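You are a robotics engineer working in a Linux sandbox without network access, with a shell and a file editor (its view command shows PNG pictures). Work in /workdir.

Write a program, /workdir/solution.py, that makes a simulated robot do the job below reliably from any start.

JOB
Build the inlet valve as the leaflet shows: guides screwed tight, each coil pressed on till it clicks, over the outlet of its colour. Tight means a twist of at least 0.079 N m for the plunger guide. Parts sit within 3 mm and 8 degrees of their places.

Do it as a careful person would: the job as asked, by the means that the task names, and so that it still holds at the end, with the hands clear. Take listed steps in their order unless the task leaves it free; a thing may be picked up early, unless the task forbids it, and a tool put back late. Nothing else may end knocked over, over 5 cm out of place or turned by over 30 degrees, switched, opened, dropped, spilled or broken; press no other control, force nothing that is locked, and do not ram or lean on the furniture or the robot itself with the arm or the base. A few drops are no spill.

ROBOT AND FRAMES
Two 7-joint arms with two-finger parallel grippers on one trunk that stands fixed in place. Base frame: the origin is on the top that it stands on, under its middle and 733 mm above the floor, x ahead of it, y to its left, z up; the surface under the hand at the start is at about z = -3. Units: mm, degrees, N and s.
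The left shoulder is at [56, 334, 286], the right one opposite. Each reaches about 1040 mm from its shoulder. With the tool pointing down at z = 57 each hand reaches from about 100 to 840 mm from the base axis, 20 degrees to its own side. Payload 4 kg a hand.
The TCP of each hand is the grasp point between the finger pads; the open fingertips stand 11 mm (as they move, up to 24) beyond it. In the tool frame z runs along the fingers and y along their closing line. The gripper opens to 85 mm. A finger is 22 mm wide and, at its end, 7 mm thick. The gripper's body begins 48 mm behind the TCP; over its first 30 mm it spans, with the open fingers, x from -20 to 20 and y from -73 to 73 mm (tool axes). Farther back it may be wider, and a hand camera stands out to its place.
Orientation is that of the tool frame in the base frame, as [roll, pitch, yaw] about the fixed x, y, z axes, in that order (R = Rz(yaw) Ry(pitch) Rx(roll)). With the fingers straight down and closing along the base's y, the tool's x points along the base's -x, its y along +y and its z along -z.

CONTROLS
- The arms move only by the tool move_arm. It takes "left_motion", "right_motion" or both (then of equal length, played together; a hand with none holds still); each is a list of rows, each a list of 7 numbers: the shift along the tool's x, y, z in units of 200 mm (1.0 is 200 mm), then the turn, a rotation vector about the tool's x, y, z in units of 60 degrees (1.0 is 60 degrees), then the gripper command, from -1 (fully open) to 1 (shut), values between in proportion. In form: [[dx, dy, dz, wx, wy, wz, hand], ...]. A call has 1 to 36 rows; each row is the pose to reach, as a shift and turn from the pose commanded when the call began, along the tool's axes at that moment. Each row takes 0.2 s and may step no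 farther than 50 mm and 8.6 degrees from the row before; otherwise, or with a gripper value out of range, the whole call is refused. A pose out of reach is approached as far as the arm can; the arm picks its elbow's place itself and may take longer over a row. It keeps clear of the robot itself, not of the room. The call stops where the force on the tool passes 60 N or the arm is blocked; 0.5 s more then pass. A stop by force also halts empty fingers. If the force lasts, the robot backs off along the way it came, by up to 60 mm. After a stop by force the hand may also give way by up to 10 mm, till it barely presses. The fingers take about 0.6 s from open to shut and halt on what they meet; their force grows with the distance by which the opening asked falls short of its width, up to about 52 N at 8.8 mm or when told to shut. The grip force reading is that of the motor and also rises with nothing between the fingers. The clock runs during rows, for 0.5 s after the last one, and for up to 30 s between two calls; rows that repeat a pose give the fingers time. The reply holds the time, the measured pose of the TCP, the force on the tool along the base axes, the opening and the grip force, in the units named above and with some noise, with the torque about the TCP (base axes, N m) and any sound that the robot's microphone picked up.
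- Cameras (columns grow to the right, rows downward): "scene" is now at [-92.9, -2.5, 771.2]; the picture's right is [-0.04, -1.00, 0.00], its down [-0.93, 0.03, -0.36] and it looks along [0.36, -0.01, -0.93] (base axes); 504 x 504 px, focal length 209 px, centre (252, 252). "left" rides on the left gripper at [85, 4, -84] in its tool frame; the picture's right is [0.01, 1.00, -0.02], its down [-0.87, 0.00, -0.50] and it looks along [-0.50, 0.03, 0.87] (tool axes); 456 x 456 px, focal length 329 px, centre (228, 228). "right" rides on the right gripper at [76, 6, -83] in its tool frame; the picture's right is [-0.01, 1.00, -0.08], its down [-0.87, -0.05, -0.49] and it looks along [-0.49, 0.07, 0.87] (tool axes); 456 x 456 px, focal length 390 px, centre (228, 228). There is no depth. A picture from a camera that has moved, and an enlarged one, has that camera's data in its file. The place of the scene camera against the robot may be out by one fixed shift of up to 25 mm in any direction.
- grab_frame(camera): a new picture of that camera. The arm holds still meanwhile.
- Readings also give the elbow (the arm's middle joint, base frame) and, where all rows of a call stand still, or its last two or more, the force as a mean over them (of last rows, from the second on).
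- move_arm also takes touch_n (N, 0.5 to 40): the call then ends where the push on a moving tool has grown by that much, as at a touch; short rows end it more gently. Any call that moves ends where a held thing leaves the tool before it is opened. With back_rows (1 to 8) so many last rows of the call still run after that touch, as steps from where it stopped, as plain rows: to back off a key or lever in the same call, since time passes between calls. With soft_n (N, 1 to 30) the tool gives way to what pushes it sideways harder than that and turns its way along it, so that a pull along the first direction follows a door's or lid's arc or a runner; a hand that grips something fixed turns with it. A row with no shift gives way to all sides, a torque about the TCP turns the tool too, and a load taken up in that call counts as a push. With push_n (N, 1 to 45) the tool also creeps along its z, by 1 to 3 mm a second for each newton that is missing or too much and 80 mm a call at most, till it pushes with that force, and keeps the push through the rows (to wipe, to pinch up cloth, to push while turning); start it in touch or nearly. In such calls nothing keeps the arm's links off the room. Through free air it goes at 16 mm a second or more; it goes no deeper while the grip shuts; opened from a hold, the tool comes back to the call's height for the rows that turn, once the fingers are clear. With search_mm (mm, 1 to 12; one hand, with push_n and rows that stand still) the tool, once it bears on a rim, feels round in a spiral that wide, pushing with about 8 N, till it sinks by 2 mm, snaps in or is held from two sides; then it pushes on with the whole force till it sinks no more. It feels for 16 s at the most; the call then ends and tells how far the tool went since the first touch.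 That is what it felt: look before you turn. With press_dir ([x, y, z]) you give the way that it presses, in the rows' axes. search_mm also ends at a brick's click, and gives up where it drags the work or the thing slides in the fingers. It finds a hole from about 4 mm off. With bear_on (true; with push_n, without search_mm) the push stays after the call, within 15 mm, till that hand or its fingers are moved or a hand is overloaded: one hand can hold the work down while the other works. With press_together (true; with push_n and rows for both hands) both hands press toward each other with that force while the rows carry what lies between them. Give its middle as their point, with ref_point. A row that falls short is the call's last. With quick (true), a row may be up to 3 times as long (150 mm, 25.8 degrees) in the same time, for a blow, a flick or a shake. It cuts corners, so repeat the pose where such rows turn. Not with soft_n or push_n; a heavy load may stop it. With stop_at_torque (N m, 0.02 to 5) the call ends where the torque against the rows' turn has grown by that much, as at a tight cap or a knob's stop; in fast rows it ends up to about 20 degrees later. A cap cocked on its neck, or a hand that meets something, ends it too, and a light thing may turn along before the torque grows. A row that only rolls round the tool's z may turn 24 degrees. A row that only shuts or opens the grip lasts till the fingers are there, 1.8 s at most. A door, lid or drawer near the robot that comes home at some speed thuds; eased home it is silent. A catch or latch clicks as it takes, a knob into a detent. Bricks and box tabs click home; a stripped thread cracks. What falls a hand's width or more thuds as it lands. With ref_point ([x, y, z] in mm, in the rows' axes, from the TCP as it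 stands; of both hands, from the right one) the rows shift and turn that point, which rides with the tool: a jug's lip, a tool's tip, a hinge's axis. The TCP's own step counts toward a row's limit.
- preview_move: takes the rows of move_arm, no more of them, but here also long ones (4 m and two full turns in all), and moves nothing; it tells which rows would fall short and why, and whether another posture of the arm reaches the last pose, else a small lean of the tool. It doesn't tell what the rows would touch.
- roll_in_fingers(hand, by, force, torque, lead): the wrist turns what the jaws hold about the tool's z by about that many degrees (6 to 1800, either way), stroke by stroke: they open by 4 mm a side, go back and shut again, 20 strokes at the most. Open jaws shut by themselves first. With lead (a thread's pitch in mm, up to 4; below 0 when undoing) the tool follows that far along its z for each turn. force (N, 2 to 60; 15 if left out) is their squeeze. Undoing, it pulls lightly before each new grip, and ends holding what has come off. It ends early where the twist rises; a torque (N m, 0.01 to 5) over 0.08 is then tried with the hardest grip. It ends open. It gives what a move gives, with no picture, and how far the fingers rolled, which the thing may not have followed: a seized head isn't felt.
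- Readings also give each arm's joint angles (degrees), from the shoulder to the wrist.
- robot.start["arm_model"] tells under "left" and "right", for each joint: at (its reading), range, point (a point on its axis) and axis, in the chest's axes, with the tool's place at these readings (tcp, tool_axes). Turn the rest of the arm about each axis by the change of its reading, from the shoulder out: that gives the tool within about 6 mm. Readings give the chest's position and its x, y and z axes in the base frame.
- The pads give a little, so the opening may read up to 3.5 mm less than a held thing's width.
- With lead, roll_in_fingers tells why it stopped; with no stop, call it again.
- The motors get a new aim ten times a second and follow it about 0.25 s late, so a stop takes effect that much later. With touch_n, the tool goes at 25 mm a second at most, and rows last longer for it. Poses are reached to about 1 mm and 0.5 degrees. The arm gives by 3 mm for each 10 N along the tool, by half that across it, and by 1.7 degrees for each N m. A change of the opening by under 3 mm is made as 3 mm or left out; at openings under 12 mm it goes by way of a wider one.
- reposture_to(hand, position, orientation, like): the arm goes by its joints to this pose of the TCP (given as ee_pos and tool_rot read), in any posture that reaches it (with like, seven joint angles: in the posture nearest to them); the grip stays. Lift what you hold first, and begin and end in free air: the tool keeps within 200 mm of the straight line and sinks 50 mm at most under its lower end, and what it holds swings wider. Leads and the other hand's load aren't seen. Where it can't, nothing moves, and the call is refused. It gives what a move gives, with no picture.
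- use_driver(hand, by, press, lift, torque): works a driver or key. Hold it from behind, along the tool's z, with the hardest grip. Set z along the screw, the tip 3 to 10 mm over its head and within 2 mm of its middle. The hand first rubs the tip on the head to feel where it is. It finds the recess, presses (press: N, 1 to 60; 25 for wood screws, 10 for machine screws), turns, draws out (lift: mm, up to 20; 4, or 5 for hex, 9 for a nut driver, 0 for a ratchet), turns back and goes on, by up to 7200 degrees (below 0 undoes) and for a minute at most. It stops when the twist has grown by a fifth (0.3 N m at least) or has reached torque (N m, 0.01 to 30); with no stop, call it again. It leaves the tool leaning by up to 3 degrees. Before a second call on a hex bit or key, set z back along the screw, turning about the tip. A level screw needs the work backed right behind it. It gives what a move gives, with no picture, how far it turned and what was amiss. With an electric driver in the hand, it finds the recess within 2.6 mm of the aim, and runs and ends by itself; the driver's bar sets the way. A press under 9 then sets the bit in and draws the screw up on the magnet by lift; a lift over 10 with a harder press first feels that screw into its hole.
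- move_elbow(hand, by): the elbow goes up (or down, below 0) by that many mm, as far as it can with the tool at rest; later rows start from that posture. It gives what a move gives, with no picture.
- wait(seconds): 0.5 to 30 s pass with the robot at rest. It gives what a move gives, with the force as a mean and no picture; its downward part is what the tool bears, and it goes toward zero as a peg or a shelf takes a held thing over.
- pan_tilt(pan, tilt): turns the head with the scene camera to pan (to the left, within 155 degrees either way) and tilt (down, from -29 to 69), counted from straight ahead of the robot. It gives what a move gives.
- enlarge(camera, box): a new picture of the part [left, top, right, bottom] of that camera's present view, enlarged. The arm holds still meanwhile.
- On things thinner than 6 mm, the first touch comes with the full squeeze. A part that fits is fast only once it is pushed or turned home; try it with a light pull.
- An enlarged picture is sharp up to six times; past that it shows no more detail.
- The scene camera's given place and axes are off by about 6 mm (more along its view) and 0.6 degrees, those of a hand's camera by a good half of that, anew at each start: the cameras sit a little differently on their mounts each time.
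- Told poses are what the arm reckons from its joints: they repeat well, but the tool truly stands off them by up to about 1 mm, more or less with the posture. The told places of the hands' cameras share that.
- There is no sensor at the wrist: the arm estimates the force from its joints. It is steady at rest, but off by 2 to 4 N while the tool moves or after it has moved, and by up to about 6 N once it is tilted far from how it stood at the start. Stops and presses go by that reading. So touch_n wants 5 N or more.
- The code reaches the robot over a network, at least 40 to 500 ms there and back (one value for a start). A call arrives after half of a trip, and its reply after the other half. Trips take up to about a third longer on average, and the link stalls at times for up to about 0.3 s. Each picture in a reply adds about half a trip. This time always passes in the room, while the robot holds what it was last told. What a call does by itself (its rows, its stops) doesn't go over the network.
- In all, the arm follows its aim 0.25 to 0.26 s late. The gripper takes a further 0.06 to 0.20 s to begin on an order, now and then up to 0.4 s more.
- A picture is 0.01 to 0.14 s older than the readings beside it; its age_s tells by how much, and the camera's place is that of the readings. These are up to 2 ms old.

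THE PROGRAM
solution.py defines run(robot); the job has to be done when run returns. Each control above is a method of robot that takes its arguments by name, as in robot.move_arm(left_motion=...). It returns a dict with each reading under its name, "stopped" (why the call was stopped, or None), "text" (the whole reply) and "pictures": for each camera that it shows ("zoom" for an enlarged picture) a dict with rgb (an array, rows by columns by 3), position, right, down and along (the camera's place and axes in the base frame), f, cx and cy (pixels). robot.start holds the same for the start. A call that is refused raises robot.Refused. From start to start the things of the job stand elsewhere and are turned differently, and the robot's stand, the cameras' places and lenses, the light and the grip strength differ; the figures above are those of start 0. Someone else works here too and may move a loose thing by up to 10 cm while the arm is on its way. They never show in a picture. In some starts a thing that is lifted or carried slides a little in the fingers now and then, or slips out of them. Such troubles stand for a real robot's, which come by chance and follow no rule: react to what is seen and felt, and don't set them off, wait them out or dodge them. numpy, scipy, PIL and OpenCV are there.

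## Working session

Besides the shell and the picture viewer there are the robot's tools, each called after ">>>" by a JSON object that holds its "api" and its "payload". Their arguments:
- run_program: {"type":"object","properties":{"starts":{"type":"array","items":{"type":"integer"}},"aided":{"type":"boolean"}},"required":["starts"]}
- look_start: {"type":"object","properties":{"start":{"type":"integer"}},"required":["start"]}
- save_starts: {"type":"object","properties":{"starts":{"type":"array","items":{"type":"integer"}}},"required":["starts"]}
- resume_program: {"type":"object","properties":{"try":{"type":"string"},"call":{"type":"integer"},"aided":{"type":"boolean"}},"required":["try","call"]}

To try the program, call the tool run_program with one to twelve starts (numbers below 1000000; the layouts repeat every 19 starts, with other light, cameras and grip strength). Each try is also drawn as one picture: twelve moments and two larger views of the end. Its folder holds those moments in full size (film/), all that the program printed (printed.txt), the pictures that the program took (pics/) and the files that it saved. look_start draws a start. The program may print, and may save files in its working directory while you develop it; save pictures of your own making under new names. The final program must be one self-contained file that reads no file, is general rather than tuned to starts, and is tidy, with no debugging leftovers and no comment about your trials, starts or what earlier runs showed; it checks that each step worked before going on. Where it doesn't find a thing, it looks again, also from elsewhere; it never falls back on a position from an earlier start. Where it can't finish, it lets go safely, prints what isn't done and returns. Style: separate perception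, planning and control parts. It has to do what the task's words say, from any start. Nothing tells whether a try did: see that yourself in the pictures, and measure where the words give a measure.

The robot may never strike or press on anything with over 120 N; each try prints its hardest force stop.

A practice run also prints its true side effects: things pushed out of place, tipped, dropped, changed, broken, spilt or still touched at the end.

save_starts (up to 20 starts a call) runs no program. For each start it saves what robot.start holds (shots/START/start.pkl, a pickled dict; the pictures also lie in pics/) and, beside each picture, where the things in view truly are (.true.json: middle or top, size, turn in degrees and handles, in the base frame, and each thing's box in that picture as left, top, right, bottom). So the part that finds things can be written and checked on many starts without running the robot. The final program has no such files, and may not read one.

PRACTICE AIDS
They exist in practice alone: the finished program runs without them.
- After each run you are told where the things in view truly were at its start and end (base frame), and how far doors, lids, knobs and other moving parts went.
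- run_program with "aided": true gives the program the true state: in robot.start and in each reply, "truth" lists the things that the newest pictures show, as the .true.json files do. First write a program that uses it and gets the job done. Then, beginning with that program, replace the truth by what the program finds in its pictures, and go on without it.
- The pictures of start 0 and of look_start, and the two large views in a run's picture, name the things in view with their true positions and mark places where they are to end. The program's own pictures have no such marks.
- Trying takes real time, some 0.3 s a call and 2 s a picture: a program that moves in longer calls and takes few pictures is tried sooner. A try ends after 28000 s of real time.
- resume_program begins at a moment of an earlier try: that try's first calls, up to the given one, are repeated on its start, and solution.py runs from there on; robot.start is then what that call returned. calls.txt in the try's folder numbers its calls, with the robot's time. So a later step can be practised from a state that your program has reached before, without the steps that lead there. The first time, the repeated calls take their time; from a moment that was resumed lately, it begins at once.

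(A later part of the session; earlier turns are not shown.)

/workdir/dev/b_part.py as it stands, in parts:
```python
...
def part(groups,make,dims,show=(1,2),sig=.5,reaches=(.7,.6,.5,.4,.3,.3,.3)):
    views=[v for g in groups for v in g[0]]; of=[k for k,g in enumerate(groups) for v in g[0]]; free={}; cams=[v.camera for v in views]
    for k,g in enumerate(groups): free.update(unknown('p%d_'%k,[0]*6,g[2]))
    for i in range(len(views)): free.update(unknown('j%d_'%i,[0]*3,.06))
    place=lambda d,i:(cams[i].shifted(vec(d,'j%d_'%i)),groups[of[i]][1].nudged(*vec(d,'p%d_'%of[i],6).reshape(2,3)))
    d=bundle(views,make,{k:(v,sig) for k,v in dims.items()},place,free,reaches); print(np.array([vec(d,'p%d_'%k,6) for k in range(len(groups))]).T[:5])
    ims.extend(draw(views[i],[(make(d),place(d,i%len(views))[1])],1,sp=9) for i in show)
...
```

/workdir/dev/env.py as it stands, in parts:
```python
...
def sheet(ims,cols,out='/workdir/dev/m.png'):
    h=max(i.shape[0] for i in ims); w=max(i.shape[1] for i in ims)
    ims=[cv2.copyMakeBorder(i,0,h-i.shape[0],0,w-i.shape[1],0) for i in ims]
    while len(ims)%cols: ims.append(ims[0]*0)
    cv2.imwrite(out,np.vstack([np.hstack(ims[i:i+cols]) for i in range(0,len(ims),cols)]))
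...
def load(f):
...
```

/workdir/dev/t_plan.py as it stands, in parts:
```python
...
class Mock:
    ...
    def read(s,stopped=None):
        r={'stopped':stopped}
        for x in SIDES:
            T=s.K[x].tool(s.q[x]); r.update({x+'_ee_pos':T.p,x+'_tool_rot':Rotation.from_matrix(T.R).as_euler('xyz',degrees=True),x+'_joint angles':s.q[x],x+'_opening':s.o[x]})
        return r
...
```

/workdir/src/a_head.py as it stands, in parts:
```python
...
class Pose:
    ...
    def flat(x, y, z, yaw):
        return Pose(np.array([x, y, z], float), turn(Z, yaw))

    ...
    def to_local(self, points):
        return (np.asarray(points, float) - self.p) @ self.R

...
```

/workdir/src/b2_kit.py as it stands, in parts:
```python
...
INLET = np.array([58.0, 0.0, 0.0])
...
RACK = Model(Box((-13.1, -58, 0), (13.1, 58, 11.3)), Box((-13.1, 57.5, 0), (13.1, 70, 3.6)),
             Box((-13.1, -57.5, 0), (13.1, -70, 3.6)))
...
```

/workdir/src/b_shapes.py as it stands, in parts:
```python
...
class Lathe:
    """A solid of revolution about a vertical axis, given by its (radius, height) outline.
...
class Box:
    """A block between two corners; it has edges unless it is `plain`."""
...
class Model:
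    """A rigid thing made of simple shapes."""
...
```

View /workdir/dev/m.png

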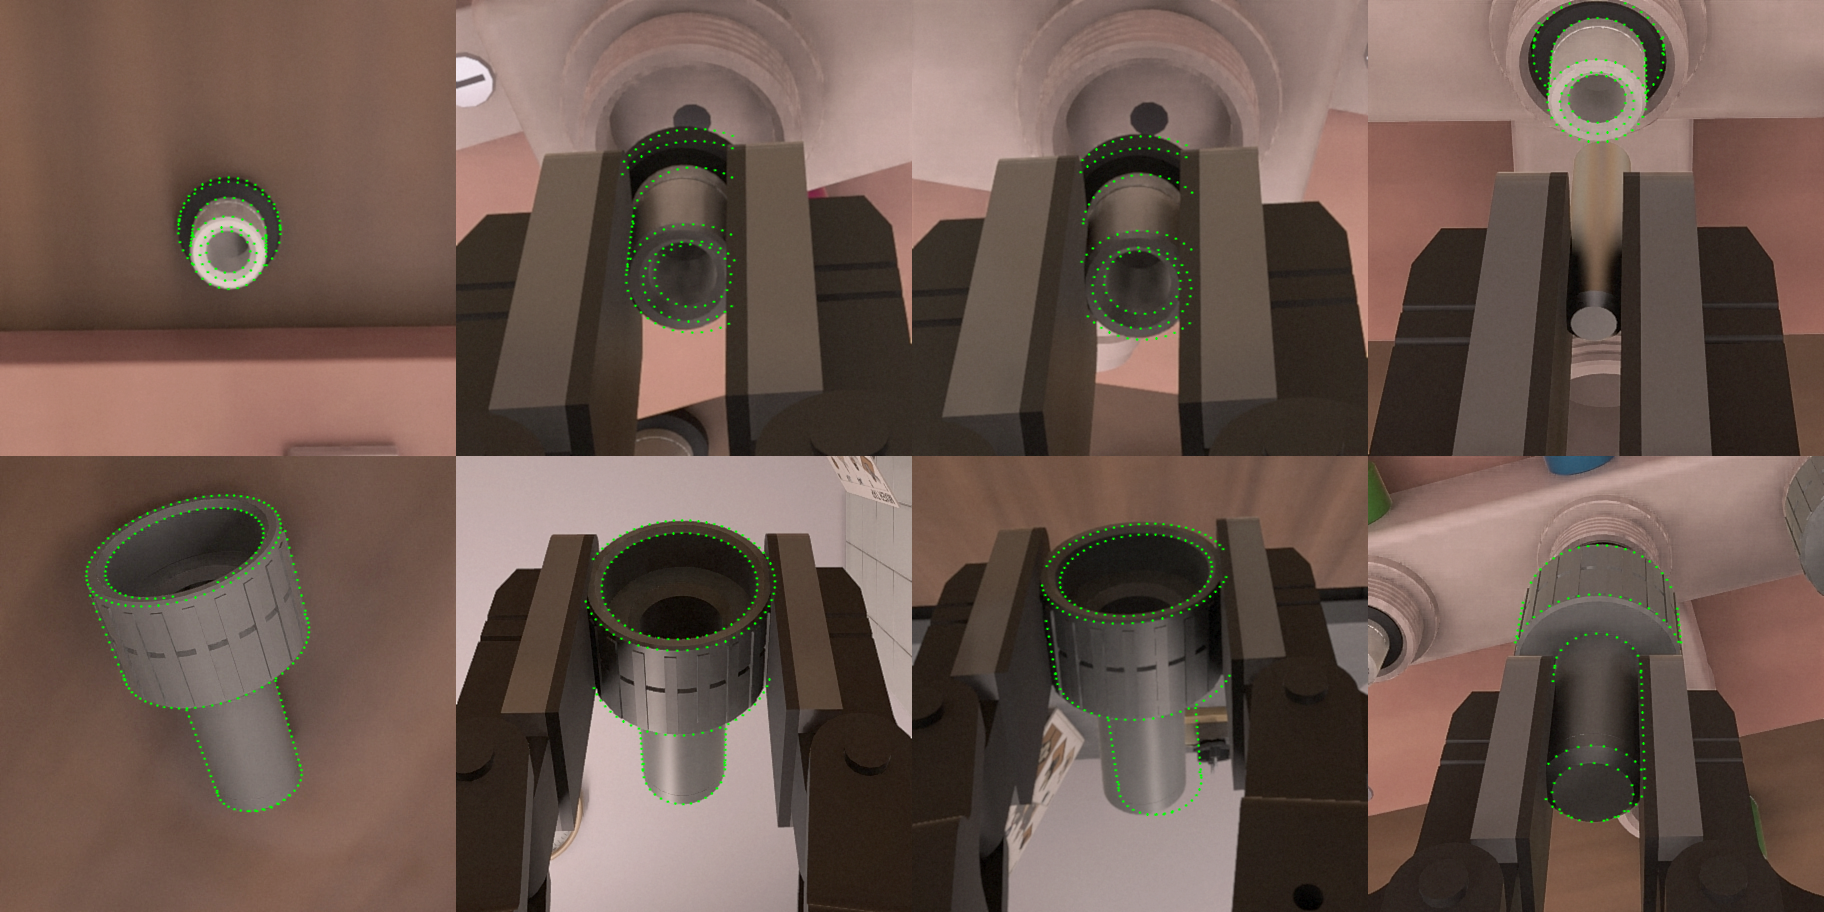

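```bash
cd /workdir && cat > /tmp/u.py <<'E'
exec(open('/workdir/dev/env.py').read())
for n in range(95,114):
    m=pickle.load(open(f'/workdir/data/m{n}.pkl','rb')); _,V,K,Lf=[Pose(*a) for a in pickle.load(open(f'/workdir/data/w{n}.pkl','rb'))]
    print(n,[(*K.to_local(t['centre']).round().astype(int).tolist(),t['tilt']) for t in m['truth'] if t['name']=='steel plunger'],end='; ' if n%2 else '\n')
E
python3 /tmp/u.py; cat > dev/b_rack.py <<'E'
exec(open('/workdir/dev/b_part.py').read().split("if __name__")[0])
R='runs/024_start0/'
views=[load(f)['views'][w] for f in sorted(glob.glob(R+'*_oplunger.pkl')) for w in (0,)]
for v in views: v.cover=[c for c in v.cover if c[0] is not RACK]
P=Pose.flat(389.9,223.7,-3.38,-1.62)
part([(views,P,[1,1,.01,.01,.01,.3])],lambda d:Model(Box((-d['x'],-d['y'],0),(d['x'],d['y'],d['z'])),*[Box((-d['x2'],s*57.5,0),(d['x2'],s*d['y2'],d['z2'])) for s in(1,-1)]),dict(x=13.1,y=58,z=11.3,x2=13.1,y2=70,z2=3.6),show=(2,4),sig=1.5,reaches=(1.5,1,1,.7,.5,.5))
views=[load(f)['views'][1] for f in sorted(glob.glob(R+'*_oinlet.pkl'))]
P=Pose.flat(382.68,-11.33,-3.38,-1.62)@Pose(INLET)
part([(views,P,[1,1,.01,.01,.01,.01])],lambda d:Model(Lathe([(0,17),(13.2,17),(13.2,56),(d['r'],d['z']),(d['a'],d['az']),(d['b'],d['bz']),(d['b'],44),(0,44)],rims=(3,4,5))),dict(r=13.2,z=57.5,a=11.6,az=57.8,b=10.2,bz=56),show=(2,8),sig=1.5,reaches=(.8,.7,.5,.5,.4,.3))
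sheet(ims,4)
E
python3 dev/b_rack.py
```

```text
95 [(-2, 45, 17, 0), (-2, 0, 17, 0), (-2, -45, 17, 0)]; 96 [(1, 45, 17, 0), (0, 0, 17, 0), (0, -45, 17, 0)]
97 [(-3, 45, 17, 0), (-1, 0, 17, 0), (1, -63, 17, 0)]; 98 [(4, 44, 17, 0), (3, -1, 17, 0), (2, -46, 17, 0)]
99 [(1, 44, 17, 0), (1, -1, 17, 0), (1, -46, 17, 0)]; 100 [(3, -44, 17, 0), (2, 1, 17, 0), (2, 46, 17, 0)]
101 [(-3, 45, 17, 0), (-3, 0, 17, 0), (6, -62, 17, 0)]; 102 [(0, 43, 17, 0), (0, -2, 17, 0), (0, -47, 17, 0)]
103 [(-3, 44, 17, 0), (-2, -1, 17, 0), (-3, -46, 17, 0)]; 104 [(3, 45, 17, 0), (3, 0, 17, 0), (7, -61, 17, 0)]
105 [(-6, 63, 17, 0), (0, -2, 17, 0), (0, -46, 17, 0)]; 106 [(-10, 63, 17, 0), (0, -1, 17, 0), (-1, -46, 17, 0)]
107 [(-5, 62, 17, 0), (-2, 0, 17, 0), (-1, -45, 17, 0)]; 108 [(5, -61, 17, 0), (0, 0, 17, 0), (0, 45, 17, 0)]
109 [(-2, 45, 17, 0), (-2, 0, 17, 0), (-2, -45, 17, 0)]; 110 [(-8, 61, 17, 0), (-1, -1, 17, 0), (-1, -45, 17, 0)]
111 [(5, 45, 17, 0), (5, 0, 17, 0), (4, -45, 17, 0)]; 112 [(1, 45, 17, 0), (1, 0, 17, 0), (1, -45, 17, 0)]
113 [(-1, 63, 17, 0), (0, 0, 17, 0), (3, -63, 17, 0)]; share 0.80
{'x': 13.1, 'y': 57.89, 'z': 11.42, 'x2': 12.94, 'y2': 69.99, 'z2': 3.52}
[[-0.02]
 [ 0.01]
 [ 0.  ]
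 [ 0.  ]
 [ 0.  ]]
share 0.36
{'r': 12.81, 'z': 57.91, 'a': 11.53, 'az': 57.64, 'b': 10.28, 'bz': 56.21}
[[-0.19]
 [ 0.04]
 [ 0.  ]
 [-0.  ]
 [ 0.  ]]
```

View /workdir/dev/m.png

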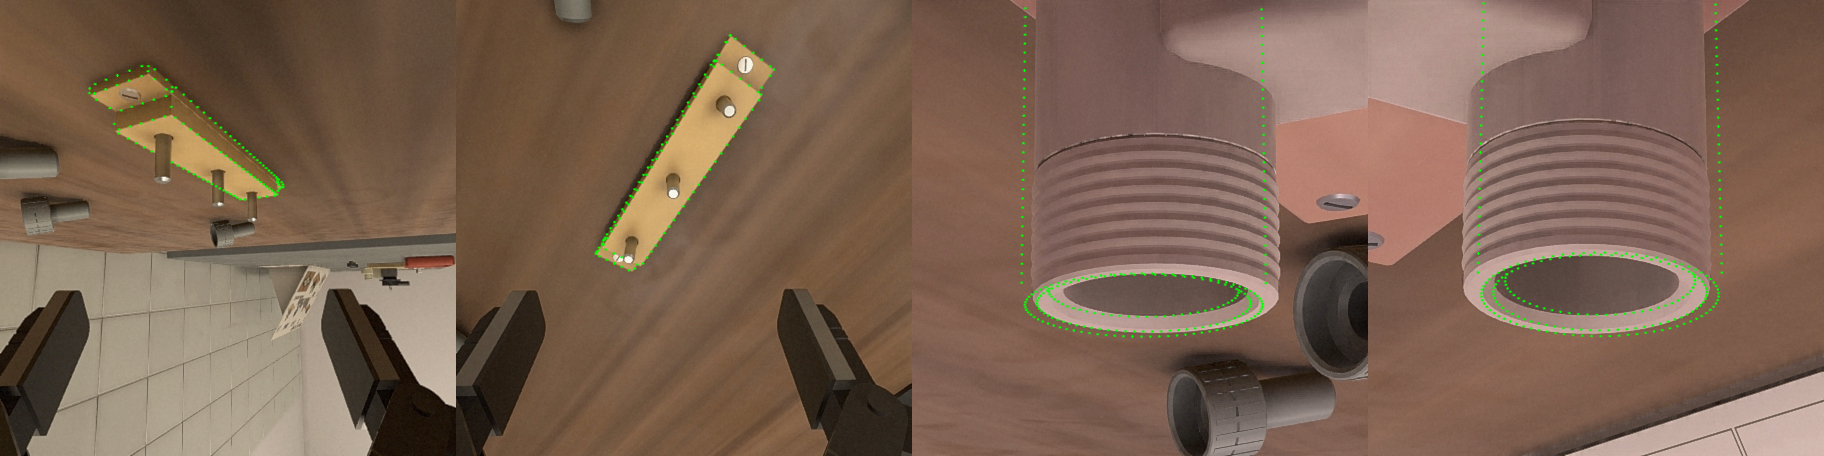

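```bash
cd /workdir && python3 - <<'E'
p='dev/b_rack.py'; s=open(p).read()
a=s.index("views=[load(f)['views'][w]"); b=s.index("views=[load(f)['views'][1]")
s=s[:a]+s[b:]
s=s.replace("@Pose(INLET)","@Pose(56.6*X)").replace("z=57.5,a=11.6,az=57.8,b=10.2,bz=56),show=(2,8)","z=56.8,a=11.6,az=57,b=10.2,bz=55.5),show=(1,2,4,8)").replace("(13.2,56),","(13.2,55),").replace("(.8,.7,.5,.5,.4,.3)","(1,.8,.8,.7,.5,.5,.4,.3)")
open(p,'w').write(s)
E
python3 dev/b_rack.py
```

```text
share 0.86
{'r': 13.23, 'z': 57.58, 'a': 11.16, 'az': 58.03, 'b': 9.93, 'bz': 56.78}
[[-0.53]
 [ 0.11]
 [ 0.  ]
 [-0.  ]
 [-0.  ]]
```

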